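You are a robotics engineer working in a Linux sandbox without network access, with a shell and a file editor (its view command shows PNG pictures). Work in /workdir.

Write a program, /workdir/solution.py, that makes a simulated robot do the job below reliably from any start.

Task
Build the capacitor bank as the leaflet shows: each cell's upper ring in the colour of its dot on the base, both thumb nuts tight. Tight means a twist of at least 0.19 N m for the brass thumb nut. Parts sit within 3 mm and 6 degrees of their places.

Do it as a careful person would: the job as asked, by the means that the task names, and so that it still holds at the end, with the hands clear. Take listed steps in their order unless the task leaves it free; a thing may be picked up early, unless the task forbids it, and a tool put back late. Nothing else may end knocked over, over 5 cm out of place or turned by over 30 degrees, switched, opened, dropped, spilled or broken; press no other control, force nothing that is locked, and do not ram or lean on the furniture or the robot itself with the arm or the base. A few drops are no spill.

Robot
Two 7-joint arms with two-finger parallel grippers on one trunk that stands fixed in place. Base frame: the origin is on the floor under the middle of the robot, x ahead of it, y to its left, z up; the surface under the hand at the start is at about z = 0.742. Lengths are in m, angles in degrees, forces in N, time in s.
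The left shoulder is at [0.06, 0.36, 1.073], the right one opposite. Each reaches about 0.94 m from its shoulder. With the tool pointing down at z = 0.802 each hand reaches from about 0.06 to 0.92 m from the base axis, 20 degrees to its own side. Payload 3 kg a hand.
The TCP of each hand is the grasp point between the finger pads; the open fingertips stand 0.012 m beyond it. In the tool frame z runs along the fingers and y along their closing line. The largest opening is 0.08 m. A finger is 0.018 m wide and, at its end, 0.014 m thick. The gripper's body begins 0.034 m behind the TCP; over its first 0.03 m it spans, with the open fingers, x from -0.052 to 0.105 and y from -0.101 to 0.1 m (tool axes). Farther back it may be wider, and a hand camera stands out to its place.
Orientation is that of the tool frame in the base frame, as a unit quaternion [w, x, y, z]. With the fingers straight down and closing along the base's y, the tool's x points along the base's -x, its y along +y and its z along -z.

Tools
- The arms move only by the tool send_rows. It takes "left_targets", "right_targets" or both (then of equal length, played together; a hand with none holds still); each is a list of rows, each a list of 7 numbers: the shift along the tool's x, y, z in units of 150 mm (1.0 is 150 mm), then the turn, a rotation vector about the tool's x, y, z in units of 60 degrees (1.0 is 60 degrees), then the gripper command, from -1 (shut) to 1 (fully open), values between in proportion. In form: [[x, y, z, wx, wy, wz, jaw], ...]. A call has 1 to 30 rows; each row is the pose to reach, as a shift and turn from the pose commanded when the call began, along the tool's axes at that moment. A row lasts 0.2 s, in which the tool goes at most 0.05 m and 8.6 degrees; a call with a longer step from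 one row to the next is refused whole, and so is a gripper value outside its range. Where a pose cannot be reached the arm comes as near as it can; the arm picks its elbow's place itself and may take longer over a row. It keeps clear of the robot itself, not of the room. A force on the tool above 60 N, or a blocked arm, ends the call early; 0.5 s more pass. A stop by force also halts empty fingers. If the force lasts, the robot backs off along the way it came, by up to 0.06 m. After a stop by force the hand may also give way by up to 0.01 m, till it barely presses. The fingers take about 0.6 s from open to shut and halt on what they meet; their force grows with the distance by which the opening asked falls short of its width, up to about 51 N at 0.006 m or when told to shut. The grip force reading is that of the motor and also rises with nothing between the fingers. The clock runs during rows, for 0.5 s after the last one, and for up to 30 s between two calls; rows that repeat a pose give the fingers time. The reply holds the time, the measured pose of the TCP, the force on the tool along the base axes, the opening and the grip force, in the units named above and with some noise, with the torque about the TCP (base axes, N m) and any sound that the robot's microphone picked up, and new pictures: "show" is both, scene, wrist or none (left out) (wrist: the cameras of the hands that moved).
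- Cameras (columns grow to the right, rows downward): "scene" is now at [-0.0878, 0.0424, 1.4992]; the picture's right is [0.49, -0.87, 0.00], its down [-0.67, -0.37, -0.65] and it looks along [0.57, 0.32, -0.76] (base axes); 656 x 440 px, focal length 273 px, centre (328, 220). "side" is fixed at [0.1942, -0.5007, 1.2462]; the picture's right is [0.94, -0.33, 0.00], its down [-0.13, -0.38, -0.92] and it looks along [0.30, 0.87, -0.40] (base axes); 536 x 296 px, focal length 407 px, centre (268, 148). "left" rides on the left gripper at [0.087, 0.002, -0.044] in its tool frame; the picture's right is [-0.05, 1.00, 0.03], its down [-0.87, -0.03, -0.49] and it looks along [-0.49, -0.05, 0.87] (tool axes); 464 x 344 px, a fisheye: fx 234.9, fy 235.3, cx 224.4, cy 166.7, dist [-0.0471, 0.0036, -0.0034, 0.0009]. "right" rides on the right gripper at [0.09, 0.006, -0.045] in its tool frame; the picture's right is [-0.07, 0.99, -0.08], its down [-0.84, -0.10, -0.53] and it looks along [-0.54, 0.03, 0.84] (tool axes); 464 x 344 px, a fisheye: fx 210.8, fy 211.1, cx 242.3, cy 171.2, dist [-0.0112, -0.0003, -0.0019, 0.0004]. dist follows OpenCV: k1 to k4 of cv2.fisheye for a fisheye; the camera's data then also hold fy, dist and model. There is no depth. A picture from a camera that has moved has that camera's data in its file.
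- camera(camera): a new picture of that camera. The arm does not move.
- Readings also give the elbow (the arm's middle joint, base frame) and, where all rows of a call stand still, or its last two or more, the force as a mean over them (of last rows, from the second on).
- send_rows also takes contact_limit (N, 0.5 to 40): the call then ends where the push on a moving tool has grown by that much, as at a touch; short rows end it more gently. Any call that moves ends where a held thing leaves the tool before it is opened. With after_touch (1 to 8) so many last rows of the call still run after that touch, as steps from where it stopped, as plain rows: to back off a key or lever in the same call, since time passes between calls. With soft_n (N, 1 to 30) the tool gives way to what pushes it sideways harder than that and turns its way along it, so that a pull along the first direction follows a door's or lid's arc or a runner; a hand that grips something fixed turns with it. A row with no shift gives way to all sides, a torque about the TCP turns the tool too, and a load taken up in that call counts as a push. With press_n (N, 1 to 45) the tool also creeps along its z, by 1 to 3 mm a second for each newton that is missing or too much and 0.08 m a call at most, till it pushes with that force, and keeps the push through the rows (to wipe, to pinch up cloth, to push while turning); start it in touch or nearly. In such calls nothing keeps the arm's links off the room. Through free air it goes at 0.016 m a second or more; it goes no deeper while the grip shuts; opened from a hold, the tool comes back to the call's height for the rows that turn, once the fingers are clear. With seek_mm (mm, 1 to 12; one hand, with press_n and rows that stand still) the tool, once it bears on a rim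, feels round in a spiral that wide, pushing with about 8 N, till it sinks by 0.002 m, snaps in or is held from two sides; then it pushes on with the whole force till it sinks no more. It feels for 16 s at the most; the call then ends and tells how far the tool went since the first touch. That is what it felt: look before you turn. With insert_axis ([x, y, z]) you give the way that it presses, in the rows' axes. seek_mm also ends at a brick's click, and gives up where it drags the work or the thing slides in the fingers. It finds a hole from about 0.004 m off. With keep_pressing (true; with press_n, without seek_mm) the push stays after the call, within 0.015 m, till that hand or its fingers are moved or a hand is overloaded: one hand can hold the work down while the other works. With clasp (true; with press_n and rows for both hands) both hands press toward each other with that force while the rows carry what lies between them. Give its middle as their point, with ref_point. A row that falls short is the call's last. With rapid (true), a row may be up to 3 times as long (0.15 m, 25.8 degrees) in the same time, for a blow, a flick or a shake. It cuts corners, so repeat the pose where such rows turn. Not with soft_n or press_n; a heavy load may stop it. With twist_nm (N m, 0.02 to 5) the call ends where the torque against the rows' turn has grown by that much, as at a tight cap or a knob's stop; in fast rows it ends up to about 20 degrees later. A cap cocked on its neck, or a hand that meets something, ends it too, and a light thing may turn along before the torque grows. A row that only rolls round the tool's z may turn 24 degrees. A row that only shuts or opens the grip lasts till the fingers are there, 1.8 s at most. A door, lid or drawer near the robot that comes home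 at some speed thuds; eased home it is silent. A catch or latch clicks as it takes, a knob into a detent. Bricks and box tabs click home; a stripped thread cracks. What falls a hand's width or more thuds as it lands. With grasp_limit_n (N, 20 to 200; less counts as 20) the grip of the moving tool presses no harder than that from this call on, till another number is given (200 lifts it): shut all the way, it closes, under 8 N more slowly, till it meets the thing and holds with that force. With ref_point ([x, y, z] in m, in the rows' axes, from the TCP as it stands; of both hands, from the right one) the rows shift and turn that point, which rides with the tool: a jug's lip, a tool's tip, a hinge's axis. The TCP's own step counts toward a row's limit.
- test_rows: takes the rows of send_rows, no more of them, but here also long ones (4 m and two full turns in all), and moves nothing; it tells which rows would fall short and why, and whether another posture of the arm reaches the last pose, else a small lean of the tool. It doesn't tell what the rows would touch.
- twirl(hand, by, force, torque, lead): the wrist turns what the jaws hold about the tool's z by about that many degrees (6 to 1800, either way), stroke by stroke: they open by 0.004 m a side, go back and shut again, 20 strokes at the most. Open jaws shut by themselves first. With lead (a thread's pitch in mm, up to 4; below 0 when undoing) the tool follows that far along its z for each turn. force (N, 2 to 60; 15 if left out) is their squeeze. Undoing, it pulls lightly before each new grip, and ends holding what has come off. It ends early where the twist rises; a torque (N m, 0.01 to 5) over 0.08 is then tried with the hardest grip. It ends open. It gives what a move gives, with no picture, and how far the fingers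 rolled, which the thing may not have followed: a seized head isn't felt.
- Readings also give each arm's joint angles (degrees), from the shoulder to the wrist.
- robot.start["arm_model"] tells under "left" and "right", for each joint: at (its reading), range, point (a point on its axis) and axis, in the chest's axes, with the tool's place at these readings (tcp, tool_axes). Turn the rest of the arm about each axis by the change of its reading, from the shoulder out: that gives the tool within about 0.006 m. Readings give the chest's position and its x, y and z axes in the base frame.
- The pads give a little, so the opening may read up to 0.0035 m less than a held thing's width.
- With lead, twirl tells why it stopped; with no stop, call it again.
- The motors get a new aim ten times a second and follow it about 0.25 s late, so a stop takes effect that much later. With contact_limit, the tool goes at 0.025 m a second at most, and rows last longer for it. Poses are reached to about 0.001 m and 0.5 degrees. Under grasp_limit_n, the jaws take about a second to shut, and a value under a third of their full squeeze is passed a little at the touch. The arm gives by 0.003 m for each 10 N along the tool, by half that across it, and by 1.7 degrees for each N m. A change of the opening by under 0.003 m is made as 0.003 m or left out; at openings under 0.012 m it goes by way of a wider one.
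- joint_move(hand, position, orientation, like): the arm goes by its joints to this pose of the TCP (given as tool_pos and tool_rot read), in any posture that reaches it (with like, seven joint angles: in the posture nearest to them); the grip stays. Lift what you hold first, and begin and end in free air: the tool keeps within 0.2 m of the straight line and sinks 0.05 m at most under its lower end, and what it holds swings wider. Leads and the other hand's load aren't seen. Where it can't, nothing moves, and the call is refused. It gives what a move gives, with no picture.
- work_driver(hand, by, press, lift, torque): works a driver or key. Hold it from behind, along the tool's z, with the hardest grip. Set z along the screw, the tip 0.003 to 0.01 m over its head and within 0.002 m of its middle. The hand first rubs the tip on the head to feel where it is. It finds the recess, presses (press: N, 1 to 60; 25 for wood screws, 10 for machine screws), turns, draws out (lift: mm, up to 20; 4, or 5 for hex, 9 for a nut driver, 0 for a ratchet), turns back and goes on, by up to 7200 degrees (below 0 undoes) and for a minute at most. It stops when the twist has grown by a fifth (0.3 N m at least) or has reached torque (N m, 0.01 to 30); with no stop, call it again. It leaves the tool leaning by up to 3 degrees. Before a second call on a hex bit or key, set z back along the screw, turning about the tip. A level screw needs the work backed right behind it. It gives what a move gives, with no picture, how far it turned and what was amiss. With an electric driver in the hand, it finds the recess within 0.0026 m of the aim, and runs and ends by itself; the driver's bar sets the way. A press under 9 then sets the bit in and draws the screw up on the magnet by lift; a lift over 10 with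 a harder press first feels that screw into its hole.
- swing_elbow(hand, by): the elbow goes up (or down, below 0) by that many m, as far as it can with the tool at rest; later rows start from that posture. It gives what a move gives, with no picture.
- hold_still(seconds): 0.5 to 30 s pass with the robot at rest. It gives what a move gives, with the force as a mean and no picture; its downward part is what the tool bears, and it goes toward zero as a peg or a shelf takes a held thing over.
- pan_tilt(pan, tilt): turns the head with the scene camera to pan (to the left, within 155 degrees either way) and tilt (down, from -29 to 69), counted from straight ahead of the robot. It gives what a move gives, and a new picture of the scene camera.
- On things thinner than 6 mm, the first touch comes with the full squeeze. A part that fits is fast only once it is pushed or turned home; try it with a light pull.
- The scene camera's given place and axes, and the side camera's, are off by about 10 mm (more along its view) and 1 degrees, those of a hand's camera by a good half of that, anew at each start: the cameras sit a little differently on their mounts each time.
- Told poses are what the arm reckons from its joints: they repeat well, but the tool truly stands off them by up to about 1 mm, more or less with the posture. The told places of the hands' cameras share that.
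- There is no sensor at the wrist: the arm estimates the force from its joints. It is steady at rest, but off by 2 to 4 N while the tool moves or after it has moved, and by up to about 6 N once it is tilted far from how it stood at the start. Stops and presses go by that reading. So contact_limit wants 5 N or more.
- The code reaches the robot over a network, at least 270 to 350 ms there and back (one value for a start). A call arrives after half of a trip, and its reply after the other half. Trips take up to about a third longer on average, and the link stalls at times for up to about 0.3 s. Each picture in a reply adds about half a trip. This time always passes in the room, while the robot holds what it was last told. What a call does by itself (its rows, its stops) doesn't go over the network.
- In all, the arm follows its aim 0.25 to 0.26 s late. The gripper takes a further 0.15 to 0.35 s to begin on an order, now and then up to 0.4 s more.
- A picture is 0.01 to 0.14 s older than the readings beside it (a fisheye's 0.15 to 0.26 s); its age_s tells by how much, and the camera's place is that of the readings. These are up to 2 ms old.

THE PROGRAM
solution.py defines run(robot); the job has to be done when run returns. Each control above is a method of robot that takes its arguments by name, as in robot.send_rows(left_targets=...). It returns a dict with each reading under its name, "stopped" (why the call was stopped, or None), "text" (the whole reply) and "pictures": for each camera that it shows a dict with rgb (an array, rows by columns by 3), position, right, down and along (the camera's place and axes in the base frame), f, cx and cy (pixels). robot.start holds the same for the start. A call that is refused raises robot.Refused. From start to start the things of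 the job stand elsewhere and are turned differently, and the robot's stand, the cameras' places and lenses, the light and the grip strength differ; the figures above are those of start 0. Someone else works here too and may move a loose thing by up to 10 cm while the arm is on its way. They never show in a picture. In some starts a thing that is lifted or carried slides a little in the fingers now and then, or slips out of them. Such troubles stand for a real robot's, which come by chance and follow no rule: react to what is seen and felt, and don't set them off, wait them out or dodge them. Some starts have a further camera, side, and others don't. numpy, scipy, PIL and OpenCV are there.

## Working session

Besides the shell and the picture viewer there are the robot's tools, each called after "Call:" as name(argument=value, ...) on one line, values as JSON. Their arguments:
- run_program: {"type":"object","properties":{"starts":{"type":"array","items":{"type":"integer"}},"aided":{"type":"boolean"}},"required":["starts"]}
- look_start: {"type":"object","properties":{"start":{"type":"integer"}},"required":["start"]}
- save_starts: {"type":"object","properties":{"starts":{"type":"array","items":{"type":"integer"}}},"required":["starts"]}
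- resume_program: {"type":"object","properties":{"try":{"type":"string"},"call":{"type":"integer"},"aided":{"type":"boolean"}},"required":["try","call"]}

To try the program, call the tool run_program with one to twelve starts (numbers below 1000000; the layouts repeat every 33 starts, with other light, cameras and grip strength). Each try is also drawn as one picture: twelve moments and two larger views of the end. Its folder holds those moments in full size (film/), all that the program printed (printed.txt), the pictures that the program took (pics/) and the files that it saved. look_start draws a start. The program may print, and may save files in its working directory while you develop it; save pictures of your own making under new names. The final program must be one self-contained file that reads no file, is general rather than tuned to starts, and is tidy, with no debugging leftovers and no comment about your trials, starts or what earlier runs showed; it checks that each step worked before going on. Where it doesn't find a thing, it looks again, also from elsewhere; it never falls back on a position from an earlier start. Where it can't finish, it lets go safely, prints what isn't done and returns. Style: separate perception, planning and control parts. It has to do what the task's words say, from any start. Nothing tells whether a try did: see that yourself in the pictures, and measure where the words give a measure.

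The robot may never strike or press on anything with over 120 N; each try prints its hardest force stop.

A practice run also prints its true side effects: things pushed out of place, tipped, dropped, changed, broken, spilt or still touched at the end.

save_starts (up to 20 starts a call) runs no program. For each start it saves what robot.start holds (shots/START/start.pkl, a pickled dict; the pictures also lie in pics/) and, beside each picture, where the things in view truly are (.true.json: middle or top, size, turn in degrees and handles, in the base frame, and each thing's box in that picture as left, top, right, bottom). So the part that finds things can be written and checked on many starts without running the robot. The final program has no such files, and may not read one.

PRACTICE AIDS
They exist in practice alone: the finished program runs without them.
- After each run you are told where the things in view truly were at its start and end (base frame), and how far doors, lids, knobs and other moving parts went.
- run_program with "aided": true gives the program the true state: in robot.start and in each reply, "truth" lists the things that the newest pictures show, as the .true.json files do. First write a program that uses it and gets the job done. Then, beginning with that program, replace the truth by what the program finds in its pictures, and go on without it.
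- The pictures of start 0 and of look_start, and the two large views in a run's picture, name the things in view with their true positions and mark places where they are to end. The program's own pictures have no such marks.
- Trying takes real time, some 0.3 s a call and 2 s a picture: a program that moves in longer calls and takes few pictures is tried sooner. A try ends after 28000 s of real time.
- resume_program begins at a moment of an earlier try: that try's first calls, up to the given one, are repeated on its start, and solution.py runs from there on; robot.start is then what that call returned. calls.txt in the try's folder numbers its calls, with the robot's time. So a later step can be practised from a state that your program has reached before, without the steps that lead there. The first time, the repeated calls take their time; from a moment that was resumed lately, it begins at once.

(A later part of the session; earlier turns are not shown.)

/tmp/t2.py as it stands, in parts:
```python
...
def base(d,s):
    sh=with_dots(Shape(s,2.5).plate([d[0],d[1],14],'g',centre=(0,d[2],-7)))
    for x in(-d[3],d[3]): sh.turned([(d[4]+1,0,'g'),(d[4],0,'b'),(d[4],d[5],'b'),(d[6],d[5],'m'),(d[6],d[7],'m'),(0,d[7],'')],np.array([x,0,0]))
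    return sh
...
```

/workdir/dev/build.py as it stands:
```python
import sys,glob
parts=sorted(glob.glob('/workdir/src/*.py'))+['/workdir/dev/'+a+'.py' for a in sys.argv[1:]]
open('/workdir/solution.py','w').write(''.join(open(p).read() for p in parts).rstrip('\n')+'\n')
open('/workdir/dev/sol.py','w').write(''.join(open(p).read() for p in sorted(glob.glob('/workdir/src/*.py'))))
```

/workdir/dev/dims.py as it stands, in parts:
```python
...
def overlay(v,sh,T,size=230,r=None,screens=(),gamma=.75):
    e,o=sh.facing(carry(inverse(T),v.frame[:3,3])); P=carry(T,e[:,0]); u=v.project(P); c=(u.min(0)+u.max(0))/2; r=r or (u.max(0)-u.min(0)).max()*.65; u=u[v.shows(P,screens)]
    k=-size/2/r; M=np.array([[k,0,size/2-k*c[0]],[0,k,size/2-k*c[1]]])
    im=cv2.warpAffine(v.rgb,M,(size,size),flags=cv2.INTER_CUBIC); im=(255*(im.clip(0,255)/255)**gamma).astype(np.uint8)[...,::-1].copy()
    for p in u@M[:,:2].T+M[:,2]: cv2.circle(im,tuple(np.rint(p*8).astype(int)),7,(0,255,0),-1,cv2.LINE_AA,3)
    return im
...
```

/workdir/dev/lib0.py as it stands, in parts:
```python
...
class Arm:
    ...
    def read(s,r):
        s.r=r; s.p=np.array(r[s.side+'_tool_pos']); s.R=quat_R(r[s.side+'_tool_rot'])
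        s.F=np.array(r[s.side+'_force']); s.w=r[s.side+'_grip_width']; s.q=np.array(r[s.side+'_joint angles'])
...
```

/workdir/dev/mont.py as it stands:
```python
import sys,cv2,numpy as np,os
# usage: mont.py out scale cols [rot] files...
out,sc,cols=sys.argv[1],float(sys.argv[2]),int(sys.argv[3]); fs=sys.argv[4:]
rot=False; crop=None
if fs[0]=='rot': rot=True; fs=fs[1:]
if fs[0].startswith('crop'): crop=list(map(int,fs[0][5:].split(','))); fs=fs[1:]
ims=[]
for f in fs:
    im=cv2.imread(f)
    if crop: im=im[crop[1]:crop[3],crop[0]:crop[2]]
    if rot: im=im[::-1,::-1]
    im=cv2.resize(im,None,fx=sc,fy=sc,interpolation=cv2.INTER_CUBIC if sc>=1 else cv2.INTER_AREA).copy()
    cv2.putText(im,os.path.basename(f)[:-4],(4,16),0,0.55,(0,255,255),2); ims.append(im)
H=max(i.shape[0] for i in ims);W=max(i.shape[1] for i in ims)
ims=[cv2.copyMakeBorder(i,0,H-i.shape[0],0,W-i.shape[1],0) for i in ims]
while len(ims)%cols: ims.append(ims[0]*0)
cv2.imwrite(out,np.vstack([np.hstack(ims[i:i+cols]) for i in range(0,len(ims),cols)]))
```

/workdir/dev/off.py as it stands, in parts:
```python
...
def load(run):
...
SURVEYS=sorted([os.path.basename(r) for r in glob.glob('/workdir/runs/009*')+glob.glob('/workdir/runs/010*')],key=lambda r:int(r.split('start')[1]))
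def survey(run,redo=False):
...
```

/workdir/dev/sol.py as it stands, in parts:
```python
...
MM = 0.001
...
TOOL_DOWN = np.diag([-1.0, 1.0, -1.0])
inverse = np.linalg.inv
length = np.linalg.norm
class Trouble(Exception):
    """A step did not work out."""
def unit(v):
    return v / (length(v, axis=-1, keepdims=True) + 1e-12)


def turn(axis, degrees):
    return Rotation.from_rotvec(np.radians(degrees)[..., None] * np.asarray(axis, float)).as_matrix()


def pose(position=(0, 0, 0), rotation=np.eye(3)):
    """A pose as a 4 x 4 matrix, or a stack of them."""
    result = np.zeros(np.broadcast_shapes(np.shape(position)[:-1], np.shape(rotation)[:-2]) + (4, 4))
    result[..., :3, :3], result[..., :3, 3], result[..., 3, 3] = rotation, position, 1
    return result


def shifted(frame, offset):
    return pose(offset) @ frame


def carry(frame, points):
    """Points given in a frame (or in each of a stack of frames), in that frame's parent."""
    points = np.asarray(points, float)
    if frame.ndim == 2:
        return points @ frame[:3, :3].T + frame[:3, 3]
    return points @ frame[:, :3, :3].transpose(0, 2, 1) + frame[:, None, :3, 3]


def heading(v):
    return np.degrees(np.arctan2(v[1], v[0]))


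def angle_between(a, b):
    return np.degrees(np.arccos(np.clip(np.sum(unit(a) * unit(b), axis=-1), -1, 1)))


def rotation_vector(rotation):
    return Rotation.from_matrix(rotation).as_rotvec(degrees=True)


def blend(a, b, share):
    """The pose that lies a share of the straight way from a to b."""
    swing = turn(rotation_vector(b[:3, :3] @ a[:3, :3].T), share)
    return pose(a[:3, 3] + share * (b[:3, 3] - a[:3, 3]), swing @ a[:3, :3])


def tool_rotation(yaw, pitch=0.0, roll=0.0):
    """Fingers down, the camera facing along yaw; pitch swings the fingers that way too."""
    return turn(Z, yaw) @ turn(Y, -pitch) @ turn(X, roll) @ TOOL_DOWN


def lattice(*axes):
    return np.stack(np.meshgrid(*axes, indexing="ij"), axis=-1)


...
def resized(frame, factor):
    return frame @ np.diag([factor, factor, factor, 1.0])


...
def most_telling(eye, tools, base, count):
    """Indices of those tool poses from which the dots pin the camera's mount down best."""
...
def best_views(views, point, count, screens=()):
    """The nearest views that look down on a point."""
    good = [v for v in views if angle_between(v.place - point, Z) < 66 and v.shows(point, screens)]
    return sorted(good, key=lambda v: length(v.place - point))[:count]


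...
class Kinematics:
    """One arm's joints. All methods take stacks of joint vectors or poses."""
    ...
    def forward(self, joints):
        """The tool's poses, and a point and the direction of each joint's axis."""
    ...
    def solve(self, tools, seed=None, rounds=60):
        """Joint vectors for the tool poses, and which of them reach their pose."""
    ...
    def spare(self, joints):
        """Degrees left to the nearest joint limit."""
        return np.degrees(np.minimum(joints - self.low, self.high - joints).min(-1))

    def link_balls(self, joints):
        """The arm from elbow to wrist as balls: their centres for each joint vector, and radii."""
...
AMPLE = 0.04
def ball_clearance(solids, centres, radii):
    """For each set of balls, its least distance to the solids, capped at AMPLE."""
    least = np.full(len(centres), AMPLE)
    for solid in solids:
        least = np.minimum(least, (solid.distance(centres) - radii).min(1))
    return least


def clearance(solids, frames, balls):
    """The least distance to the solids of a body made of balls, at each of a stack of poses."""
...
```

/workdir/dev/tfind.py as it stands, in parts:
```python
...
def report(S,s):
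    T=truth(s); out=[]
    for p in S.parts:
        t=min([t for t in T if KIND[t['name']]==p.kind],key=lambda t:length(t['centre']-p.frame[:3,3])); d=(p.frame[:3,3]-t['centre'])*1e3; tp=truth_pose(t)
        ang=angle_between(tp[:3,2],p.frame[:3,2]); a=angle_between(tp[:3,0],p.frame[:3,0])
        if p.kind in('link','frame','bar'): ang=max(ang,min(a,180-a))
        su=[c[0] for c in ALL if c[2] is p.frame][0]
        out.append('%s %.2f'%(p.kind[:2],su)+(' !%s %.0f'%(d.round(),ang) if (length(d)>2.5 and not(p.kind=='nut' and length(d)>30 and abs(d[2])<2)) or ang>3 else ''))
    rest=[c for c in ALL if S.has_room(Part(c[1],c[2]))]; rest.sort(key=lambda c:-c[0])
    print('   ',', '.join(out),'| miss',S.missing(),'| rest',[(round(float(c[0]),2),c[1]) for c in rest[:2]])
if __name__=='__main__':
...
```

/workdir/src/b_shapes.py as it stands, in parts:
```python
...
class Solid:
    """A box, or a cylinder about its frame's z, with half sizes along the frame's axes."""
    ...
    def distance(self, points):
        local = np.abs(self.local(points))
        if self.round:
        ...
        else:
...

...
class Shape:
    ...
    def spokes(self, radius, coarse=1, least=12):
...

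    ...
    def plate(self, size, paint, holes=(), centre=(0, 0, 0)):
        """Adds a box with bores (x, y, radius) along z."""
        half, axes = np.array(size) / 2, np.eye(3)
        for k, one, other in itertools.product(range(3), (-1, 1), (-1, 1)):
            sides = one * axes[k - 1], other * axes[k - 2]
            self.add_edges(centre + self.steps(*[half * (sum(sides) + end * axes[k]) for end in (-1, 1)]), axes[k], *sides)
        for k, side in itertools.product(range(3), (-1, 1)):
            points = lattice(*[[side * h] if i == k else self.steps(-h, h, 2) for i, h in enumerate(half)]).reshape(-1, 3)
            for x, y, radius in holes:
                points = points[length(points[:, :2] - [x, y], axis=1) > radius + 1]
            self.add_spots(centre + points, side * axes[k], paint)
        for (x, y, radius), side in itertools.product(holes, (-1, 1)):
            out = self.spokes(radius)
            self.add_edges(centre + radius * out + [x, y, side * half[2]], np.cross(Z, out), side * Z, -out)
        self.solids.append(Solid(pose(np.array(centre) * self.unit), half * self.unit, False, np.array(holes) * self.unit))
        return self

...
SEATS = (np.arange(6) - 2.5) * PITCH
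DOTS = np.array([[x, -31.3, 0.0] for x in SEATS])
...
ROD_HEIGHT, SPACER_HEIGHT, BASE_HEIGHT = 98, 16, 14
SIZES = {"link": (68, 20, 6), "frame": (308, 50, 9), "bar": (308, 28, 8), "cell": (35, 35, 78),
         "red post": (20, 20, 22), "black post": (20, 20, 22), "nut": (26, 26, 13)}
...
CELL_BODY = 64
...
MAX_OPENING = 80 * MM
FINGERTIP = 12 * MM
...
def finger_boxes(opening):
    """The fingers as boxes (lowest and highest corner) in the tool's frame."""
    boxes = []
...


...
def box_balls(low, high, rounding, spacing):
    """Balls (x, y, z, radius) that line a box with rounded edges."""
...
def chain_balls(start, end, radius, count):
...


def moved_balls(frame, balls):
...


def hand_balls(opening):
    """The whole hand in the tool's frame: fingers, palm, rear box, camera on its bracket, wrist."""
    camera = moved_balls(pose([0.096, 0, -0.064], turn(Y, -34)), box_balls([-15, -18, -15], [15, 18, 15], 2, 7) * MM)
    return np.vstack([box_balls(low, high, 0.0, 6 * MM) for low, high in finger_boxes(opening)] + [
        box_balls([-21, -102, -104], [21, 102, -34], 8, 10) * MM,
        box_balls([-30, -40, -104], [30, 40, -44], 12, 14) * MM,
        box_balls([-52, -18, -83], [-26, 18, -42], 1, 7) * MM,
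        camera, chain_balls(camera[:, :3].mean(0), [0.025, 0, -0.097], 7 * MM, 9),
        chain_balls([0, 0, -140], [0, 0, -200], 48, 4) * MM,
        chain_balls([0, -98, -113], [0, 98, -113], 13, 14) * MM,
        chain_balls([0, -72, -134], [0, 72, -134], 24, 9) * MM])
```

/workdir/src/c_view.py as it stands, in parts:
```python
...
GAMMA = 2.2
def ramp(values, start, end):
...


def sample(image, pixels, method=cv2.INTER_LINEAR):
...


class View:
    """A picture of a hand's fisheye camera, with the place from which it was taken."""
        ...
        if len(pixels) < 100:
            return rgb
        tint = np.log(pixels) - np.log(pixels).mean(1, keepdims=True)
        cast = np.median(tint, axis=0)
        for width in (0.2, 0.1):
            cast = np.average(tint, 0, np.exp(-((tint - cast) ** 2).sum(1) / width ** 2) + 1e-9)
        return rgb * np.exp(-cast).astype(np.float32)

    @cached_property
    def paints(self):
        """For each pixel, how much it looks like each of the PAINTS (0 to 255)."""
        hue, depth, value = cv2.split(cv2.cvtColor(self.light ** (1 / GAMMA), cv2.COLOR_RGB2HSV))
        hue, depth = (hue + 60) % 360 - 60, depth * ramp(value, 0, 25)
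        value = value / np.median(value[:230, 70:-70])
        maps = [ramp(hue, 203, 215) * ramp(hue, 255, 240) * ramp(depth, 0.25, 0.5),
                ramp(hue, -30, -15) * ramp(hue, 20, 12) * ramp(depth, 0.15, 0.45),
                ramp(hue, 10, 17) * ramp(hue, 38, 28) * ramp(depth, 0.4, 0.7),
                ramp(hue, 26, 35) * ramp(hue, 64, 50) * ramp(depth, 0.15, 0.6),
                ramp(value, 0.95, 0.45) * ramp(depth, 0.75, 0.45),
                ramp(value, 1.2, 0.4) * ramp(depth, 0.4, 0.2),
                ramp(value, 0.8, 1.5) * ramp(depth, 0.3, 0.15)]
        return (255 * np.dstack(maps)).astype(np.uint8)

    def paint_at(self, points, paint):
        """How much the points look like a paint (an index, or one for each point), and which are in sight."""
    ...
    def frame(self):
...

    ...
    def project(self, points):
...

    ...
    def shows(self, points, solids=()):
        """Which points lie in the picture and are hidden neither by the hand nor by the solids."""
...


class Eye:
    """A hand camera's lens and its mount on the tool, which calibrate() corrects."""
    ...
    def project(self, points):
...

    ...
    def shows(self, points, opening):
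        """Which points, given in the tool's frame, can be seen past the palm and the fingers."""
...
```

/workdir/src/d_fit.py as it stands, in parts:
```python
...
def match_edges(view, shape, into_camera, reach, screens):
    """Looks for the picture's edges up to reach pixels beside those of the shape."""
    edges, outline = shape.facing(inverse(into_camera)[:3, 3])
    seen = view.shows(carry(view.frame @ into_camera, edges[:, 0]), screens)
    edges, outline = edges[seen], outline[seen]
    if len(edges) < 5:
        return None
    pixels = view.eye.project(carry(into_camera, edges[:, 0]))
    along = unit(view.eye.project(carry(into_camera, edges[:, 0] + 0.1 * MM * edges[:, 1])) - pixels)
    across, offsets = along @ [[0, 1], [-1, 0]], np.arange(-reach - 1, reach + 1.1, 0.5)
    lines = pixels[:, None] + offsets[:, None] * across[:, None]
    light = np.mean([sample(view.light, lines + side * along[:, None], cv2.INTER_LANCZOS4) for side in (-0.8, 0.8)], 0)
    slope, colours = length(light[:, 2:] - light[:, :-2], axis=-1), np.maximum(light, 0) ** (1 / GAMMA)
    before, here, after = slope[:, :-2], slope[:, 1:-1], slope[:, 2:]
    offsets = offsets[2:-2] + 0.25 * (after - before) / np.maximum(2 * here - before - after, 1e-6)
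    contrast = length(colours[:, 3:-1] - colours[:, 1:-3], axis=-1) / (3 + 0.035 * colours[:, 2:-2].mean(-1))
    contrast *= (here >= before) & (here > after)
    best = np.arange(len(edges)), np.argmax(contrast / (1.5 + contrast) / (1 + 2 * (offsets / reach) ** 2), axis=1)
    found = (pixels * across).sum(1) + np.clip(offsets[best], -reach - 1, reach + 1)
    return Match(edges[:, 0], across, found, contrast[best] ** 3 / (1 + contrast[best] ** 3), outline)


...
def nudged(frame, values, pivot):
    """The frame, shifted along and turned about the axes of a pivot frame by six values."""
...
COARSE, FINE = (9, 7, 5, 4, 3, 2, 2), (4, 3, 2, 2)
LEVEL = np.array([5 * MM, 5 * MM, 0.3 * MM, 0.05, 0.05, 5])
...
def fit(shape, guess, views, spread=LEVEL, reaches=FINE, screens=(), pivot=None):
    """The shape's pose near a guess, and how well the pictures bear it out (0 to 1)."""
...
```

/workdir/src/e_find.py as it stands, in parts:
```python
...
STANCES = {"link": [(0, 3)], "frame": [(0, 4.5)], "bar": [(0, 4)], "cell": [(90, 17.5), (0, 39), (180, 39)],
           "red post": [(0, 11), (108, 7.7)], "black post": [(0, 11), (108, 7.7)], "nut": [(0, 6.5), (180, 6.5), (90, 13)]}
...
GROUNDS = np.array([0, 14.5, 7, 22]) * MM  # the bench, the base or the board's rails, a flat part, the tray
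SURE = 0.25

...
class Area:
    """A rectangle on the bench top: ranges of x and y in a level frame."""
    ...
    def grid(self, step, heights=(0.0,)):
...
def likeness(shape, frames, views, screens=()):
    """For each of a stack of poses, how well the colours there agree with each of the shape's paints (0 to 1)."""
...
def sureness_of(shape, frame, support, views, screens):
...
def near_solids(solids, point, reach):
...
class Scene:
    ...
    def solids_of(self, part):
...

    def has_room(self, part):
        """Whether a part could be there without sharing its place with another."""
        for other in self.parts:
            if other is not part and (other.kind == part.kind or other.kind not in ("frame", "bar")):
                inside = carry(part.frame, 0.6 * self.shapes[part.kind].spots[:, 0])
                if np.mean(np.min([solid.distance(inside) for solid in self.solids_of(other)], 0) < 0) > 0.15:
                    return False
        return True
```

```bash
cd /workdir && python3 - <<'EOF'
p='src/d_fit.py'; v=open(p).read()
a=v.index("    light = np.mean([sample"); b=v.index("    best = np.arange")
v=v[:a]+'''    beside = [sample(view.light, lines + side * along[:, None], cv2.INTER_LANCZOS4) for side in (-0.8, 0.8)]
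    light, askew = np.mean(beside, 0), length(beside[1] - beside[0], axis=-1)[:, 2:-2] / 1.6
    slope, colours = length(light[:, 2:] - light[:, :-2], axis=-1), np.maximum(light, 0) ** (1 / GAMMA)
    before, here, after = slope[:, :-2], slope[:, 1:-1], slope[:, 2:]
    offsets = offsets[2:-2] + 0.25 * (after - before) / np.maximum(2 * here - before - after, 1e-6)
    contrast = length(colours[:, 3:-1] - colours[:, 1:-3], axis=-1) / (3 + 0.035 * colours[:, 2:-2].mean(-1))
    contrast *= ((here >= before) & (here > after)) * ramp(askew / (here + 1e-6), 0.75, 0.3)
'''+v[b:]
open(p,'w').write(v)
p='src/b_shapes.py'; v=open(p).read()
v=v.replace("            out = self.spokes(radius)\n","            out = self.spokes(radius, least=30)\n")
open(p,'w').write(v)
p='dev/tfind.py'; v=open(p).read()
v=v.replace("    print('   ',', '.join(out)","    S.rest=rest\n    print('   ',', '.join(o for o,n in zip(out,out[1:]+['']) if '!' in o or o[:2]!=n[:2])")
v+='''    show=[(c[1],c[2]) for c in S.rest[:1]]+[(p.kind,p.frame) for p in [p for p in S.parts if p.kind=='link'][-1:]+[p for p in S.parts if p.kind=='cell' and abs(p.frame[2,2])<.5 and s in(11,24)]]
    for k,(kind,T) in enumerate(show):
        v=best_views(sv,T[:3,3],1)[0]; im=overlay(v,S.shapes[kind],T,180)
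        if kind=='cell': d=unit(v.project(carry(T,.03*Z))-v.project(T[:3,3])); cv2.arrowedLine(im,(90,90),tuple((90-30*d).astype(int)),(0,0,255),2)
        cv2.imwrite(f'/tmp/f_{s}_{k}.png',im)
'''
open(p,'w').write(v)
EOF
rm -f /tmp/f_*; python3 dev/build.py; export OMP_NUM_THREADS=1 OPENBLAS_NUM_THREADS=1; python3 dev/tfind.py 0 2 > /tmp/a.txt 2>&1 & python3 dev/tfind.py 1 2; wait; cat /tmp/a.txt; python3 dev/mont.py v/m.png 1 10 /tmp/f_*
```

```text
010_start3 True 0.460 2.8 10.7
    ba 0.84, fr 0.62, ce 0.40, li 0.45, nu 0.64, bl 0.57, re 0.56, nu 0.43 | miss [] | rest [(0.24, 'link'), (0.15, 'link')]
009_start7 True 0.420 3.1 11.5
    ba 0.94, fr 0.58, ce 0.28, li 0.40, nu 0.40, bl 0.38, re 0.25 | miss [] | rest [(0.16, 'link'), (0.14, 'link')]
010_start13 True 0.468 3.1 11.7
    ba 0.85, fr 0.64, ce 0.34, li 0.52, nu 0.61, re 0.50, bl 0.29 | miss [] | rest [(0.23, 'link'), (0.22, 'link')]
010_start21 True 0.464 3.5 11.3
    ba 0.94, fr 0.66, ce 0.34, li 0.38, nu 0.52, re 0.44, nu 0.39, bl 0.34 | miss [] | rest [(0.18, 'link'), (0.17, 'link')]
010_start26 True 0.452 3.2 12.2
    ba 0.80, fr 0.52, ce 0.28, li 0.37, nu 0.43, re 0.28, bl 0.27 | miss [] | rest [(0.33, 'link'), (0.18, 'link')]
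010_start30 True 0.404 3.2 13.1
    ba 0.92, fr 0.69, ce 0.36, li 0.29, nu 0.59, re 0.58, bl 0.58 | miss [] | rest [(0.14, 'link'), (0.13, 'link')]
009_start0 True 0.416 2.3 9.5
    ba 0.93, fr 0.63, ce 0.50 ![ 1. -3.  1.] 0, ce 0.43 ![ 0. -2.  1.] 0, ce 0.39 ![ 1. -2.  1.] 0, ce 0.38, li 0.48 ![-1. -1.  2.] 0, li 0.40 ![ 0. -1.  2.] 0, li 0.35 ![-0. -1.  2.] 0, nu 0.58, bl 0.49, re 0.48 | miss [] | rest [(0.2, 'link'), (0.19, 'link')]
010_start6 True 0.436 3.1 11.0
    ba 0.89, fr 0.56, ce 0.31, li 0.38 ![ 1. -0.  1.] 12, li 0.33, nu 0.64, bl 0.42, nu 0.35 | miss ['cell', 'red post'] | rest [(0.24, 'red post'), (0.23, 'cell')]
010_start11 True 0.436 2.9 11.3
    ba 0.79, fr 0.70, ce 0.46 ![ 0. -0.  0.] 180, ce 0.38, li 0.41, nu 0.57, re 0.55, bl 0.40 | miss [] | rest [(0.28, 'nut'), (0.21, 'nut')]
010_start17 True 0.404 3.2 11.9
    ba 0.88, fr 0.74, ce 0.40, li 0.40, nu 0.59, re 0.52, bl 0.40 | miss [] | rest [(0.15, 'link'), (0.14, 'link')]
009_start24 True 0.476 2.5 9.6
    ba 0.95, fr 0.68, ce 0.46 ![-1. -0.  0.] 180, ce 0.45 ![-1.  0.  1.] 177, ce 0.38, li 0.41, nu 0.77, re 0.61, nu 0.59, bl 0.52 | miss ['cell'] | rest [(0.26, 'link'), (0.26, 'link')]
009_start28 True 0.468 3.2 11.9
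    ba 0.83, fr 0.68, ce 0.40, li 0.48, nu 0.57, re 0.54, bl 0.54, nu 0.41 | miss [] | rest [(0.25, 'link'), (0.24, 'link')]
```

View /workdir/v/m.png

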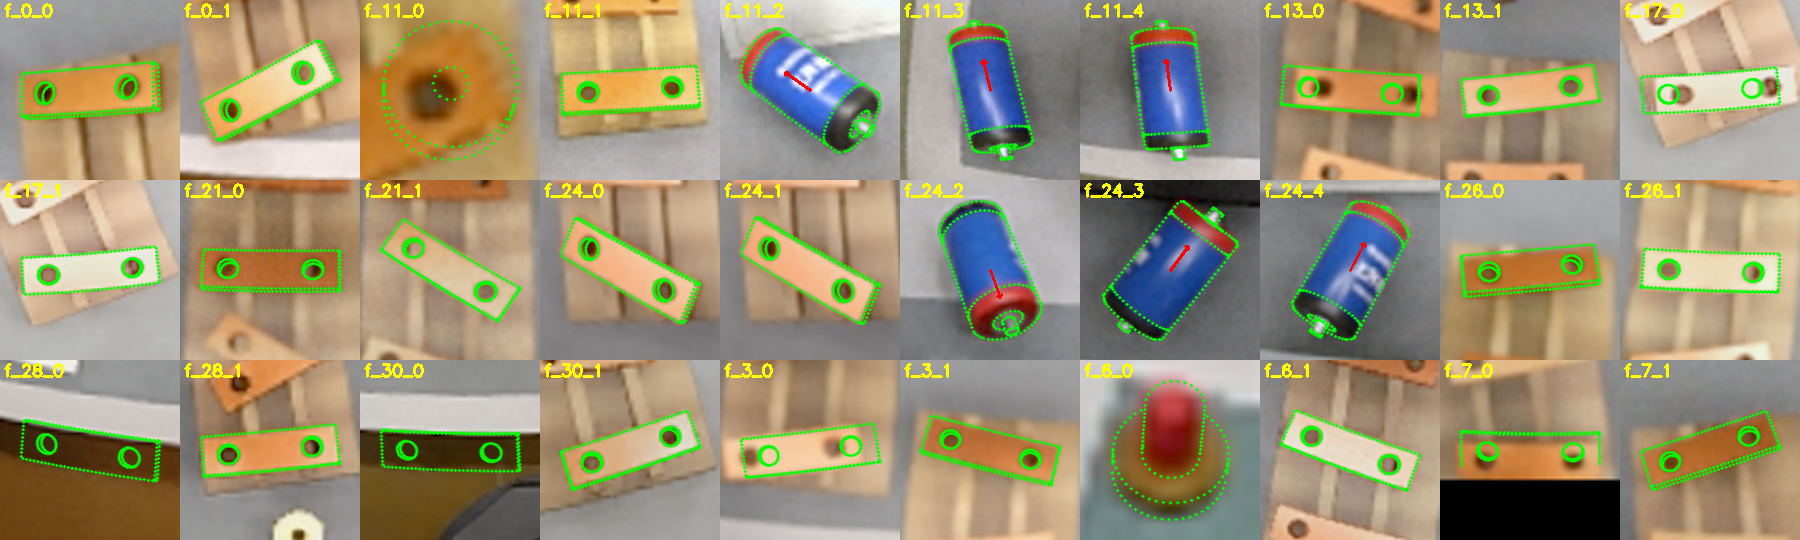

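```bash
cd /workdir && grep -E "nudge|touch|still|above" runs/008_start4/out.txt | cut -c1-130 | head -16; python3 - <<'EOF'
p='src/d_fit.py'; v=open(p).read()
v=v.replace("ramp(askew / (here + 1e-6), 0.75, 0.3)","ramp(askew / (here + 1e-6), 0.9, 0.4)")
open(p,'w').write(v)
p='src/c_view.py'; v=open(p).read()
v=v.replace('''        maps = [ramp(hue, 203''','''        glare = 0.35 * ramp(value, 1.3, 1.8) * ramp(hue, 5, 15) * ramp(hue, 80, 65) * ramp(depth, 0.05, 0.12)
        maps = [ramp(hue, 203''').replace("ramp(hue, 10, 17) * ramp(hue, 38, 28) * ramp(depth, 0.4, 0.7),","np.maximum(ramp(hue, 10, 17) * ramp(hue, 38, 28) * ramp(depth, 0.4, 0.7), glare),").replace("ramp(hue, 26, 35) * ramp(hue, 64, 50) * ramp(depth, 0.15, 0.6),","np.maximum(ramp(hue, 26, 35) * ramp(hue, 64, 50) * ramp(depth, 0.15, 0.6), glare),")
open(p,'w').write(v)
p='src/e_find.py'; v=open(p).read()
v=v.replace("SURE = 0.25","SURE = 0.22")
a=v.index("    def has_room")
v=v[:a]+'''    def has_room(self, part):
        """Whether a part could be there, on the bench and without sharing its place with another."""
        for other in self.parts:
            rise = other.frame[2, 3] - part.frame[2, 3]
            if other is not part and abs(rise) < 0.025 and (other.kind == part.kind or other.kind not in ("frame", "bar")):
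                inside = carry(part.frame, 0.6 * self.shapes[part.kind].spots[:, 0]) + rise * Z
                if np.mean(np.min([solid.distance(inside) for solid in self.solids_of(other)], 0) < 0) > 0.25:
                    return False
        return self.fixtures["bench"].distance(np.r_[part.frame[:2, 3], self.bench - 0.01]) < 0

    def screens(self, frame, without=None, reach=0.3):
        return near_solids(self.solids(without), frame[:3, 3], reach)

    def see_part(self, part, views, spread=LEVEL, reaches=COARSE, extra_screens=()):
        """The part's pose near where it was last seen, or None if the views don't show it there."""
        shape, screens = self.shapes[part.kind], self.screens(part.frame, part) + list(extra_screens)
        frame, support = fit(shape, part.frame, views, spread, reaches, screens)
        sureness = sureness_of(shape, frame, support, views, screens)
        trace("see", part.kind, shape, part.frame, frame, views, screens, support, sureness)
        return frame if sureness > SURE else None

    def see_base(self, views, extra_screens=()):
        """Brings the base, with all that is built on it, to where these views show it. Tells whether they do."""
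        screens = self.screens(self.base) + list(extra_screens)
        frame, support = fit(self.base_shape, self.base, views, LEVEL * [0.4, 0.4, 3, 1, 1, 0.1], (7, 5, 3, 2, 2), screens)
        trace("base", "base", self.base_shape, self.base, frame, views, screens, support, 0)
        if support > 0.5:
            self.move_base(frame)
        return support > 0.5

    def move_base(self, frame):
        frame = pose(frame[:3, 3], turn(Z, heading(frame[:3, 0])))
        for part in self.parts:
            if part.built_in:
                part.frame = frame @ inverse(self.base) @ part.frame
        self.base = frame

    def see_held(self, kind, held, view):
        """The pose of a part in the tool's frame, or None. Between the pads it can only slide and swivel."""
        shape, tool = self.shapes[kind], view.tool
        spread, best = np.array([3 * MM, 0.3 * MM, 3 * MM, 0.3, 6, 0.3]), (0, held)
        slides = lattice([-6 * MM, 0, 6 * MM], [0], [-4 * MM, 0, 4 * MM, 8 * MM], [0], [-16, -8, 0, 8, 16], [0]).reshape(-1, 6)
        guesses = np.array([nudged(tool @ held, slide, tool) for slide in slides])
        for guess in [tool @ held, *guesses[np.argsort(-likeness(shape, guesses, [view]))[:12]]]:
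            frame, support = fit(shape, guess, [view], spread, COARSE, pivot=tool)
            best = max(best, (support, frame), key=lambda result: result[0])
            if support > 0.7:
                break
        trace("held", kind, shape, tool @ held, best[1], [view], (), best[0], 0)
        return inverse(tool) @ best[1] if best[0] > 0.4 else None


def trace(*args):
    pass


'''
open(p,'w').write(v)
p='src/b_shapes.py'; v=open(p).read()
a=v.index("def hand_balls")
v=v[:a]+'''def finger_balls(opening, stouter=0.0):
    wider = [stouter, stouter, 0]
    return np.vstack([box_balls(low - wider, high + wider, 0.0, 5 * MM) for low, high in finger_boxes(opening)])


def palm_balls():
    """The hand behind the fingers in the tool's frame: palm, rear box, camera on its bracket, wrist."""
    camera = moved_balls(pose([0.096, 0, -0.064], turn(Y, -34)), box_balls([-15, -18, -15], [15, 18, 15], 2, 7) * MM)
    return np.vstack([box_balls([-21, -102, -104], [21, 102, -34], 8, 10) * MM,
                      box_balls([-30, -40, -104], [30, 40, -44], 12, 14) * MM,
                      box_balls([-52, -18, -83], [-26, 18, -42], 1, 7) * MM,
                      camera, chain_balls(camera[:, :3].mean(0), [0.025, 0, -0.097], 7 * MM, 9),
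                      chain_balls([0, 0, -140], [0, 0, -200], 48, 4) * MM,
                      chain_balls([0, -98, -113], [0, 98, -113], 13, 14) * MM,
                      chain_balls([0, -72, -134], [0, 72, -134], 24, 9) * MM])


PALM = palm_balls()


'''
open(p,'w').write(v)
EOF
cat > src/g_plan.py <<'EOF'
# ======================================================================================
# Planning: grips, transfers, outlooks and routes
# ======================================================================================

PLATES = ("link", "frame", "bar")
TAKING_GAP, LEAVING_GAP = 14 * MM, 7 * MM  # how much wider than a part the fingers open


@dataclass
class Grip:
    """A way to hold a part: the tool's pose in the part's frame. Only a final grip can build the part in."""
    tool: np.ndarray
    width: float
    cost: float
    final: bool = True


def grips_for(kind, shape, eye):
    mm, (long, wide, thick) = shape.unit, np.array(SIZES[kind]) * shape.unit

    def from_above(lowest, pitch, x=0.0, yaw=0):
        height = lowest + FINGERTIP * np.cos(np.radians(pitch)) + 9 * MM * abs(np.sin(np.radians(pitch)))
        return pose([x, 0, height], tool_rotation(yaw, pitch))

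    if kind == "cell":
        grips = [Grip(pose(along * mm * Z, tool_rotation(0, pitch)) @ pose(-short * MM * Z), wide, 0.004 * abs(along) + 0.2 * short)
                 for pitch in range(-175, 180, 10) for along in (-26, -16, 0, 16, 26) for short in (2, 7)]
        grips += [Grip(pose(rotation=turn(Y, pitch)) @ pose(20 * mm * Z, TOOL_DOWN), wide, 0.3) for pitch in (0, 180)]
        grips += [Grip(pose(rotation=turn(X, side)) @ pose(17.5 * MM * Z, TOOL_DOWN), CELL_BODY * mm, 1.5, False) for side in (90, -90)]
    elif kind == "nut":
        grips = [Grip(from_above(-1.5 * mm, pitch), wide, abs(pitch) / 90, pitch == 0) for pitch in range(-50, 51, 10)]
    elif kind not in PLATES:
        grips = [Grip(from_above(-4 * mm, pitch), 9.8 * mm, abs(pitch) / 90) for pitch in range(-50, 51, 10)]
    elif kind == "link":
        grips = [Grip(from_above(0.5 * MM - thick / 2, pitch), wide, abs(pitch) / 15) for pitch in range(-30, 31, 10)]
        grips += [Grip(from_above(0.5 * MM - thick / 2, pitch, yaw=90), long, 1.5, False) for pitch in range(-30, 46, 15)]
    else:
        grips = [Grip(from_above(1.5 * MM - thick / 2, pitch, x * MM), wide, abs(pitch) / 15 + abs(x) / 40)
                 for pitch in range(-30, 31, 10) for x in range(-42, 43, 7)]
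    clear = clearance(shape.solids, np.array([grip.tool for grip in grips]), PALM) > 5 * MM
    if kind == "bar":  # one of its holes has to show, or a slide along it would go unseen
        hole = np.array([[SEATS[5] + x, 0, 4] for x in (-7, 10)]) * mm
        clear &= [eye.shows(carry(inverse(grip.tool), hole), wide).all() for grip in grips]
    return list(itertools.compress(grips, clear))


@dataclass
class Stations:
    """For each grip, the best way for one arm to hold a part that is at some pose."""
    costs: np.ndarray
    tools: np.ndarray


@dataclass
class Transfer:
    """One arm takes a part and sets it down: into its slot or, with no slot, on the bench to be taken anew."""
    cost: float
    arm: "Arm"
    part: Part
    grip: Grip
    take: np.ndarray
    leave: np.ndarray
    slot: "Slot" = None


def squeeze_cost(room, least, plenty):
    return np.where(room < least, np.inf, (1 - ramp(room, least, plenty)) ** 2)


class Planner:
    """Chooses how the arms reach things, by trying out many poses of the tool."""

    def __init__(self, scene, arms):
        self.scene, self.arms = scene, arms
        self.failures = []  # tool poses that did not work
        self.random = np.random.default_rng(0)

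    def obstacles(self, without=None):
        columns = [Solid(pose(arm.kinematics.shoulder - 0.2 * Z), (0.1, 0.1, 0.3), True) for arm in self.arms]
        return self.scene.solids(without) + columns

    @lru_cache(maxsize=None)
    def grips(self, arm, kind):
        return grips_for(kind, self.scene.shapes[kind], arm.eye)

    def posture_costs(self, arm, tools, solids, least_room):
        """How awkward each tool pose is for the arm (infinite: out of reach), and the joints for it."""
        joints, reached = arm.kinematics.solve(tools)
        costs = (2 * squeeze_cost(arm.kinematics.spare(joints), -1, 18) + 0.3 * joints[:, 2] ** 2
                 + 3 * squeeze_cost(ball_clearance(solids, *arm.kinematics.link_balls(joints)), least_room, AMPLE))
        return np.where(reached, costs, np.inf), joints

    def pose_costs(self, arm, tools, opening, solids):
        """How awkward it is to come straight down to each tool pose with the fingers so far open."""
        tests = [lambda t: np.where(angle_between(t[:, :3, 2], -Z) < 66, (angle_between(t[:, :3, 2], -Z) / 60) ** 2, np.inf),
                 lambda t: np.where(length(t[:, :2, 3] - arm.kinematics.shoulder[:2], axis=1) < 0.92, 0, np.inf),
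                 lambda t: np.where(clearance(solids, t, finger_balls(opening)) > 0.3 * MM, 0, np.inf),
                 lambda t: 3 * squeeze_cost(clearance(solids, t, PALM), 1.5 * MM, 14 * MM),
                 lambda t: 3 * (1 - ramp(clearance(solids, shifted(t, 3 * MM * Z), finger_balls(opening, 4 * MM)), -4 * MM, 0)),
                 lambda t: self.posture_costs(arm, t, solids, 3 * MM)[0],
                 lambda t: 0.3 * self.posture_costs(arm, shifted(t, 0.1 * Z), solids, 3 * MM)[0]]
        costs = np.zeros(len(tools))
        for test in tests:
            if np.isfinite(costs).any():
                costs[np.isfinite(costs)] += test(tools[np.isfinite(costs)])
        for failed in self.failures:
            costs += 4 * (1 - ramp(length(carry(tools, PALM[::200, :3]) - carry(failed, PALM[::200, :3]), axis=-1).max(1), 0.01, 0.08))
        return costs

    def stations(self, arm, part, frame, taking):
        """Tries every grip in every way in which it fits the part at this pose, and a little askew for taking it."""
        grips, solids = self.grips(arm, part.kind), self.obstacles(part)
        spins = pose(rotation=turn(Z, np.arange(0, 360, 180 if part.kind in PLATES else 10)))
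        tools = frame @ spins @ np.array([grip.tool for grip in grips])[:, None]
        axis, skews = Z, np.zeros(1)
        if taking and part.kind == "cell" and abs(frame[2, 2]) < 0.5:
            skews = np.array([0, -14, 14, -27, 27])
        elif taking and part.kind in PLATES:
            axis, skews = frame[:3, 0], np.array([0, -4, 4, -9, 9])
        tools = np.concatenate([pose(tools[..., :3, 3], turn(axis, skew) @ tools[..., :3, :3]) for skew in skews], axis=1)
        costs = np.repeat(3 * abs(skews) / max(skews.max(), 1), len(spins)) + np.zeros((len(grips), 1))
        widths = np.array([grip.width for grip in grips])
        for width in np.unique(widths):
            opening = min(width + (TAKING_GAP if taking else LEAVING_GAP), MAX_OPENING)
            costs[widths == width] += self.pose_costs(arm, tools[widths == width].reshape(-1, 4, 4), opening, solids).reshape(-1, costs.shape[1])
        if not taking:  # the dots show best from in front of the base
            costs += 0.2 * (1 + tools[..., :3, 0] @ self.scene.base[:3, 1])
        best = np.arange(len(grips)), costs.argmin(1)
        return Stations(costs[best], tools[best])

    def cheapest(self, part, takes, leaves, slot):
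        """The best transfer, given each arm's stations at its two ends."""
        options = []
        for arm in self.arms:
            grips = self.grips(arm, part.kind)
            costs = takes[arm].costs + leaves[arm].costs + [grip.cost if grip.final or not slot else np.inf for grip in grips]
            k = int(np.argmin(costs))
            options.append(Transfer(costs[k] + 0.4 * arm.parked, arm, part, grips[k], takes[arm].tools[k], leaves[arm].tools[k], slot))
        return min(options, key=lambda option: option.cost)

    def transfer(self, part, slots):
        """The best way of a part into one of the slots, by way of a free spot on the bench if need be."""
        def both(frame, taking):
            return {arm: self.stations(arm, part, frame, taking) for arm in self.arms}

        def into_slots(takes):
            return min((self.cheapest(part, takes, leaves, slot) for slot, leaves in goals), key=lambda option: option.cost)

        takes, goals = both(part.frame, True), [(slot, both(slot.pose(self.scene), False)) for slot in slots]
        best = into_slots(takes)
        least = min(stations.costs.min() for stations in takes.values())
        for tried, spot in enumerate(self.free_spots(part)):
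            if best.cost <= least + 6 + 0.3 * tried:
                break
            onward = into_slots(both(spot, True))
            if onward.cost + least + 1 < best.cost:
                first = self.cheapest(part, takes, both(spot, False), None)
                first.cost += onward.cost + 1
                best = min(best, first, key=lambda option: option.cost)
        return best

    def free_spots(self, part):
        """Poses in which a part could rest on the mat for a while, the roomiest and handiest first."""
        scene, (tilt, height) = self.scene, STANCES[part.kind][0]
        points = Area(scene.mat, (-0.3, 0.36), (-0.15, 0.15)).grid(0.01, [height * scene.unit]).reshape(-1, 3)
        yaws = {"cell": [90, 270, 60, 300, 120, 240, 0, 180], "link": [0, 45, 90, 135]}.get(part.kind, [0])
        frames = pose(points[:, None], scene.mat[:3, :3] @ turn(Z, yaws) @ turn(X, tilt)).reshape(-1, 4, 4)
        others = [solid for solid in scene.solids(part) if solid is not scene.fixtures["bench"]]
        spans = np.array([length(frames[:, :2, 3] - arm.kinematics.shoulder[:2], axis=1) for arm in self.arms])
        costs = (3 * squeeze_cost(clearance(others, frames, scene.shapes[part.kind].balls[::4]), 8 * MM, AMPLE)
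                 + 10 * ((spans - 0.55) ** 2).sum(0) + 0.05 * np.tile(np.arange(len(yaws)), len(points)))
        for _ in range(12):
            if np.isfinite(costs.min()):
                spot = frames[np.argmin(costs)]
                yield spot
                costs += 3 * (length(frames[:, :3, 3] - spot[:3, 3], axis=1) < 0.07) * (abs(frames - spot)[:, :3, :3].max((1, 2)) < 0.1)

    def outlooks(self, arm, points, heights):
        """Free poses from which the camera sees all the points: their costs, the tool's poses and the joints."""
        count, middle, solids, draw = 4000, points.mean(0), self.obstacles(), self.random.uniform
        tools = pose(middle + draw([-0.22, -0.22, heights[0]], [0.22, 0.22, heights[1]], (count, 3)),
                     tool_rotation(heading(middle - arm.kinematics.shoulder) + draw(-110, 110, count), draw(-35, 35, count), draw(-25, 25, count)))
        tools = tools[arm.eye.shows(carry(inverse(tools), points), MAX_OPENING).all(1)]
        tools = tools[angle_between((tools @ arm.eye.mount)[:, None, :3, 3] - points, Z).max(1) < 57][:900]
        tools = tools[clearance(solids, tools, np.vstack([PALM, finger_balls(MAX_OPENING)])) > 0.025]
        if not len(tools):
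            return np.zeros(0), tools, np.zeros((0, 7))
        costs, joints = self.posture_costs(arm, tools, solids, 0.025)
        return costs[costs < 1.5], tools[costs < 1.5], joints[costs < 1.5]

    def views_of(self, arm, point, reach, height, count):
        """Up to so many stops (tool pose, joints) from which the camera sees a point from different sides."""
        costs, tools, joints = self.outlooks(arm, point + reach * np.array([X, Y, -X, -Y]), (height - 0.02, height + 0.02))
        sides, stops, now = (tools @ arm.eye.mount)[:, :3, 3] - point, [], arm.joints
        costs = costs + (angle_between(sides, Z) / 35) ** 2
        for _ in range(min(count, len(tools))):
            k = np.argmin(costs + 0.4 * abs(joints - now).max(1))
            stops.append((tools[k], joints[k]))
            costs, now = costs + 4 * ramp(angle_between(sides, sides[k]), 42, 0), joints[k]
        return stops

    def calibration_stops(self, arm, count):
        sized = resized(self.scene.base, self.scene.scale)
        dots = np.vstack([carry(sized, DOTS[::5] * MM) + 0.018 * side for side in (X, Y, -X, -Y)] + [carry(sized, DOTS * MM)])
        _, tools, joints = self.outlooks(arm, dots, (0.14, 0.28))
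        chosen = most_telling(arm.eye, tools, sized, count) if len(tools) else []
        return [(tools[k], joints[k]) for k in sorted(chosen, key=lambda k: joints[k, 6])]

    def standoff(self, arm, tool, body, without):
        """A stop over a tool pose, where the hand and its load are above the work and well clear of everything."""
        lowest = (carry(tool, body[:, :3])[:, 2] - body[:, 3]).min()
        level = self.scene.base[2, 3] + ROD_HEIGHT * self.scene.unit + 0.03
        offsets = lattice(*[[0, -0.03, 0.03, -0.06, 0.06]] * 2, [0, 0.04, 0.08]).reshape(-1, 3)
        tools, solids = shifted(tool, offsets + max(level - lowest, 0) * Z), self.obstacles(without)
        costs, joints = self.posture_costs(arm, tools, solids, 0)
        costs += 15 * length(offsets, axis=1) + 20 * (1 - ramp(clearance(solids, tools, body), 0, 0.025))
        if not np.isfinite(costs.min()):
            raise Trouble("there is no room for the arm")
        return tools[np.argmin(costs)], joints[np.argmin(costs)]

    def route(self, arm, stop, body, without):
        """Stops (tool pose, joints) between which the joints can swing straight, ending at the given one."""
        kinematics, solids = arm.kinematics, self.obstacles(without)

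        def room(start, end):
            path = np.linspace(start, end, 3 + int(np.degrees(abs(end - start).max()) / 4))
            return np.minimum(clearance(solids, kinematics.forward(path)[0], body), ball_clearance(solids, *kinematics.link_balls(path)))

        direct = room(arm.joints, stop[1])
        needed = min(0.018, direct[0] - 2 * MM, direct[-1] - 2 * MM)
        if direct.min() >= needed:
            return [stop]
        seeds = arm.joints + self.random.uniform(0.2, 0.8, (80, 1)) * (stop[1] - arm.joints)
        offsets = self.random.uniform([-1, -1, 0], [1, 1, 1], (80, 3)) * np.linspace(0.04, 0.25, 80)[:, None]
        tools = shifted(kinematics.forward(seeds)[0], offsets)
        joints, reached = kinematics.solve(tools, seeds)
        for via in zip(tools[reached], joints[reached]):
            if room(arm.joints, via[1]).min() >= needed and room(via[1], stop[1]).min() >= needed:
                return [via, stop]
        raise Trouble("there is no clear way for the arm")

    def parking(self, arm):
        """A stop high in front of the arm's own shoulder, out of the other arm's way."""
        ahead = heading(self.scene.mat[:3, 1]) - 5 if arm.side == "left" else -25
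        tool = pose(arm.kinematics.shoulder + turn(Z, ahead) @ [0.32, 0, 0.3], tool_rotation(ahead + 80 * (arm.side == "left")))
        return tool, arm.kinematics.solve(tool[None])[0][0]


EOF
cat > src/h_arm.py <<'EOF'
# ======================================================================================
# Control
# ======================================================================================

class Arm:
    """One arm with its gripper and its camera."""

    def __init__(self, robot, side):
        self.robot, self.side = robot, side
        self.note(robot.start)
        self.kinematics = Kinematics(robot.start["arm_model"][side], np.array(robot.start["chest position"]))
        self.eye = Eye(robot.start["pictures"][side], self.tool)
        self.asked_opening, self.parked = MAX_OPENING, False
        self.load, self.held = None, None  # the part in the fingers, and its pose in the tool's frame

    def note(self, reply):
        def reading(name):
            return np.array(reply[f"{self.side}_{name}"], float)

        self.tool = pose(reading("tool_pos"), Rotation.from_quat(np.roll(reading("tool_rot"), -1)).as_matrix())
        self.joints, self.force = np.radians(reading("joint angles")), reading("force")
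        self.opening, self.stopped = float(reading("grip_width")), reply.get("stopped")
        return reply

    def follow(self, poses, opening=None, **options):
        """Runs through tool poses, one a row. Tells whether it got to the end."""
        self.asked_opening = self.asked_opening if opening is None else min(opening, MAX_OPENING)
        jaw = 2 * self.asked_opening / MAX_OPENING - 1
        for first in range(0, len(poses), 30):
            steps = inverse(self.tool) @ np.array(poses[first:first + 30])
            rows = np.c_[steps[:, :3, 3] / 0.15, rotation_vector(steps[:, :3, :3]) / 60, np.full(len(steps), jaw)]
            self.note(self.robot.send_rows(**{f"{self.side}_targets": rows.tolist()}, **options))
            if self.stopped:
                return False
        return True

    def line(self, *corners, stride=0.035, opening=None, **options):
        """Goes straight from corner to corner, by one stride a row at most."""
        poses, start = [], self.tool
        for corner, most in zip(corners, np.broadcast_to(stride, len(corners))):
            step = inverse(start) @ corner
            count = 1 + int(max(length(step[:3, 3]) / most, length(rotation_vector(step[:3, :3])) / 6))
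            poses, start = poses + [blend(start, corner, (k + 1) / count) for k in range(count)], corner
        return self.follow(poses + poses[-1:], opening, **options)

    def feel(self, *corners, stride=5 * MM, limit=9):
        """Goes slowly and stops at a touch. Tells whether it got to the end untouched."""
        return self.line(*corners, stride=stride, contact_limit=limit)

    def swing(self, tool, joints):
        """Goes to a tool pose by the joints. Tells whether it got there."""
        try:
            self.note(self.robot.joint_move(hand=self.side, position=tool[:3, 3].tolist(), like=np.degrees(joints).tolist(),
                                            orientation=np.roll(Rotation.from_matrix(tool[:3, :3]).as_quat(), 1).tolist()))
        except self.robot.Refused:
            path = np.linspace(self.joints, joints, 3 + int(np.degrees(abs(joints - self.joints).max()) / 5))
            self.line(*self.kinematics.forward(path[1:-1])[0], tool)
        return not self.stopped and self.is_at(tool, 0.01)

    def is_at(self, tool, within):
        return length(carry(self.tool, 0.05 * np.eye(3)) - carry(tool, 0.05 * np.eye(3)), axis=1).max() < within

    def set_fingers(self, opening):
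        self.follow([self.tool] * 3, opening)

    def look(self):
        view = View(self.robot.camera(camera=self.side)["pictures"][self.side], self.eye, self.opening)
        self.tool = view.tool
        return view


EOF
python3 - <<'EOF'
p='/workdir/src/b_shapes.py'; s=open(p).read()
s=s.replace('''    @cached_property
    def top(self):''','''    @cached_property
    def balls(self):
        """Points of the surface as balls without a radius, for clearance."""
        points = self.edges[:, 0]
        points = points[np.unique(np.rint(points / (5 * MM)), axis=0, return_index=True)[1]]
        return np.c_[points, np.zeros(len(points))]

    @cached_property
    def top(self):''')
open(p,'w').write(s)
EOF
```

```text
above t 112.5 err [0.3 0.  0.2] [ 0.16 -0.01  0.06] p [0.5923 0.043  0.7802] F [1.  0.9 1. ] w 0.0 q [ 29.8  38.1   0.9 110.2  -1.
still t 113.8 err [0.3 0.  0.3] [ 0.16 -0.01  0.06] p [0.5923 0.043  0.7803] F [1.3 0.9 1.1] w 0.0 q [ 29.8  38.1   0.9 110.2  -1.
still t 115.1 err [0.3 0.  0.3] [ 0.16 -0.01  0.06] p [0.5923 0.043  0.7803] F [1.3 1.1 0.9] w 0.0 q [ 29.8  38.1   0.9 110.2  -1.
still t 116.4 err [0.3 0.  0.3] [ 0.16 -0.01  0.06] p [0.5923 0.043  0.7803] F [1.1 1.  1. ] w 0.0 q [ 29.8  38.1   0.9 110.2  -1.
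nudge t 117.7 err [-0.2  0.   0.3] [ 0.16 -0.01  0.06] p [0.5923 0.043  0.7803] F [1.1 0.9 1. ] w 0.0 q [ 29.8  38.1   0.9 110.2  
nudge t 119.0 err [0.4 0.1 0.5] [ 0.16 -0.01  0.06] p [0.5934 0.0431 0.7805] F [1.1 0.8 1.3] w 0.0 q [ 29.8  38.2   0.9 110.   -1.
nudge t 120.3 err [ 0.4 -0.4  0.5] [ 0.16 -0.01  0.22] p [0.5934 0.0431 0.7805] F [1.1 0.8 1.3] w 0.0 q [ 29.8  38.2   0.9 110.   
nudge t 121.7 err [0.4 0.6 0.5] [ 0.16 -0.01  0.22] p [0.5934 0.0431 0.7805] F [1.3 0.7 1.5] w 0.0 q [ 29.8  38.2   0.9 110.   -1.
nudge t 123.0 err [0.1 0.1 0.2] [ 0.16 -0.01  0.22] p [0.5921 0.0426 0.7802] F [1.2 0.9 1.1] w 0.0 q [ 29.9  38.1   0.9 110.2  -1.
touch t 125.1 err [ 0.  -0.5  9. ] [0.08 0.08 0.06] p [0.592  0.0425 0.764 ] F [ 0.5 -0.7  1.3] w 0.0 q [ 29.7  40.2   1.1 109.5  
still t 126.6 err [0.2 0.  0. ] [ 0.08 -0.08  0.16] p [0.5922 0.0425 0.764 ] F [ 0.4 -0.9  1.3] w 0.0 q [ 29.7  40.2   1.1 109.5  
touch t 131.9 err [ 0.1 -0.6  9.2] [ 0.   -0.    0.16] p [0.5921 0.0424 0.7642] F [ 0.9 -0.3  2.3] w 0.0 q [ 29.6  40.2   1.2 109.
still t 133.4 err [0. 0. 0.] [ 0.08 -0.08 -0.  ] p [0.5921 0.0424 0.7642] F [1.  0.  2.4] w 0.0 q [ 29.6  40.2   1.2 109.5  -1.7  
touch t 137.6 err [0.3 0.5 9.2] [ 0.08 -0.08 -0.  ] p [0.5923 0.0435 0.7642] F [0.7 0.2 2. ] w 0.0 q [ 29.3  40.2   1.4 109.6  -1.
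still t 139.1 err [ 0.1 -0.1  0. ] [-0.    0.   -0.16] p [0.5924 0.0434 0.7642] F [ 1.5 -0.7  0.8] w 0.0 q [ 29.3  40.2   1.4 109.
```

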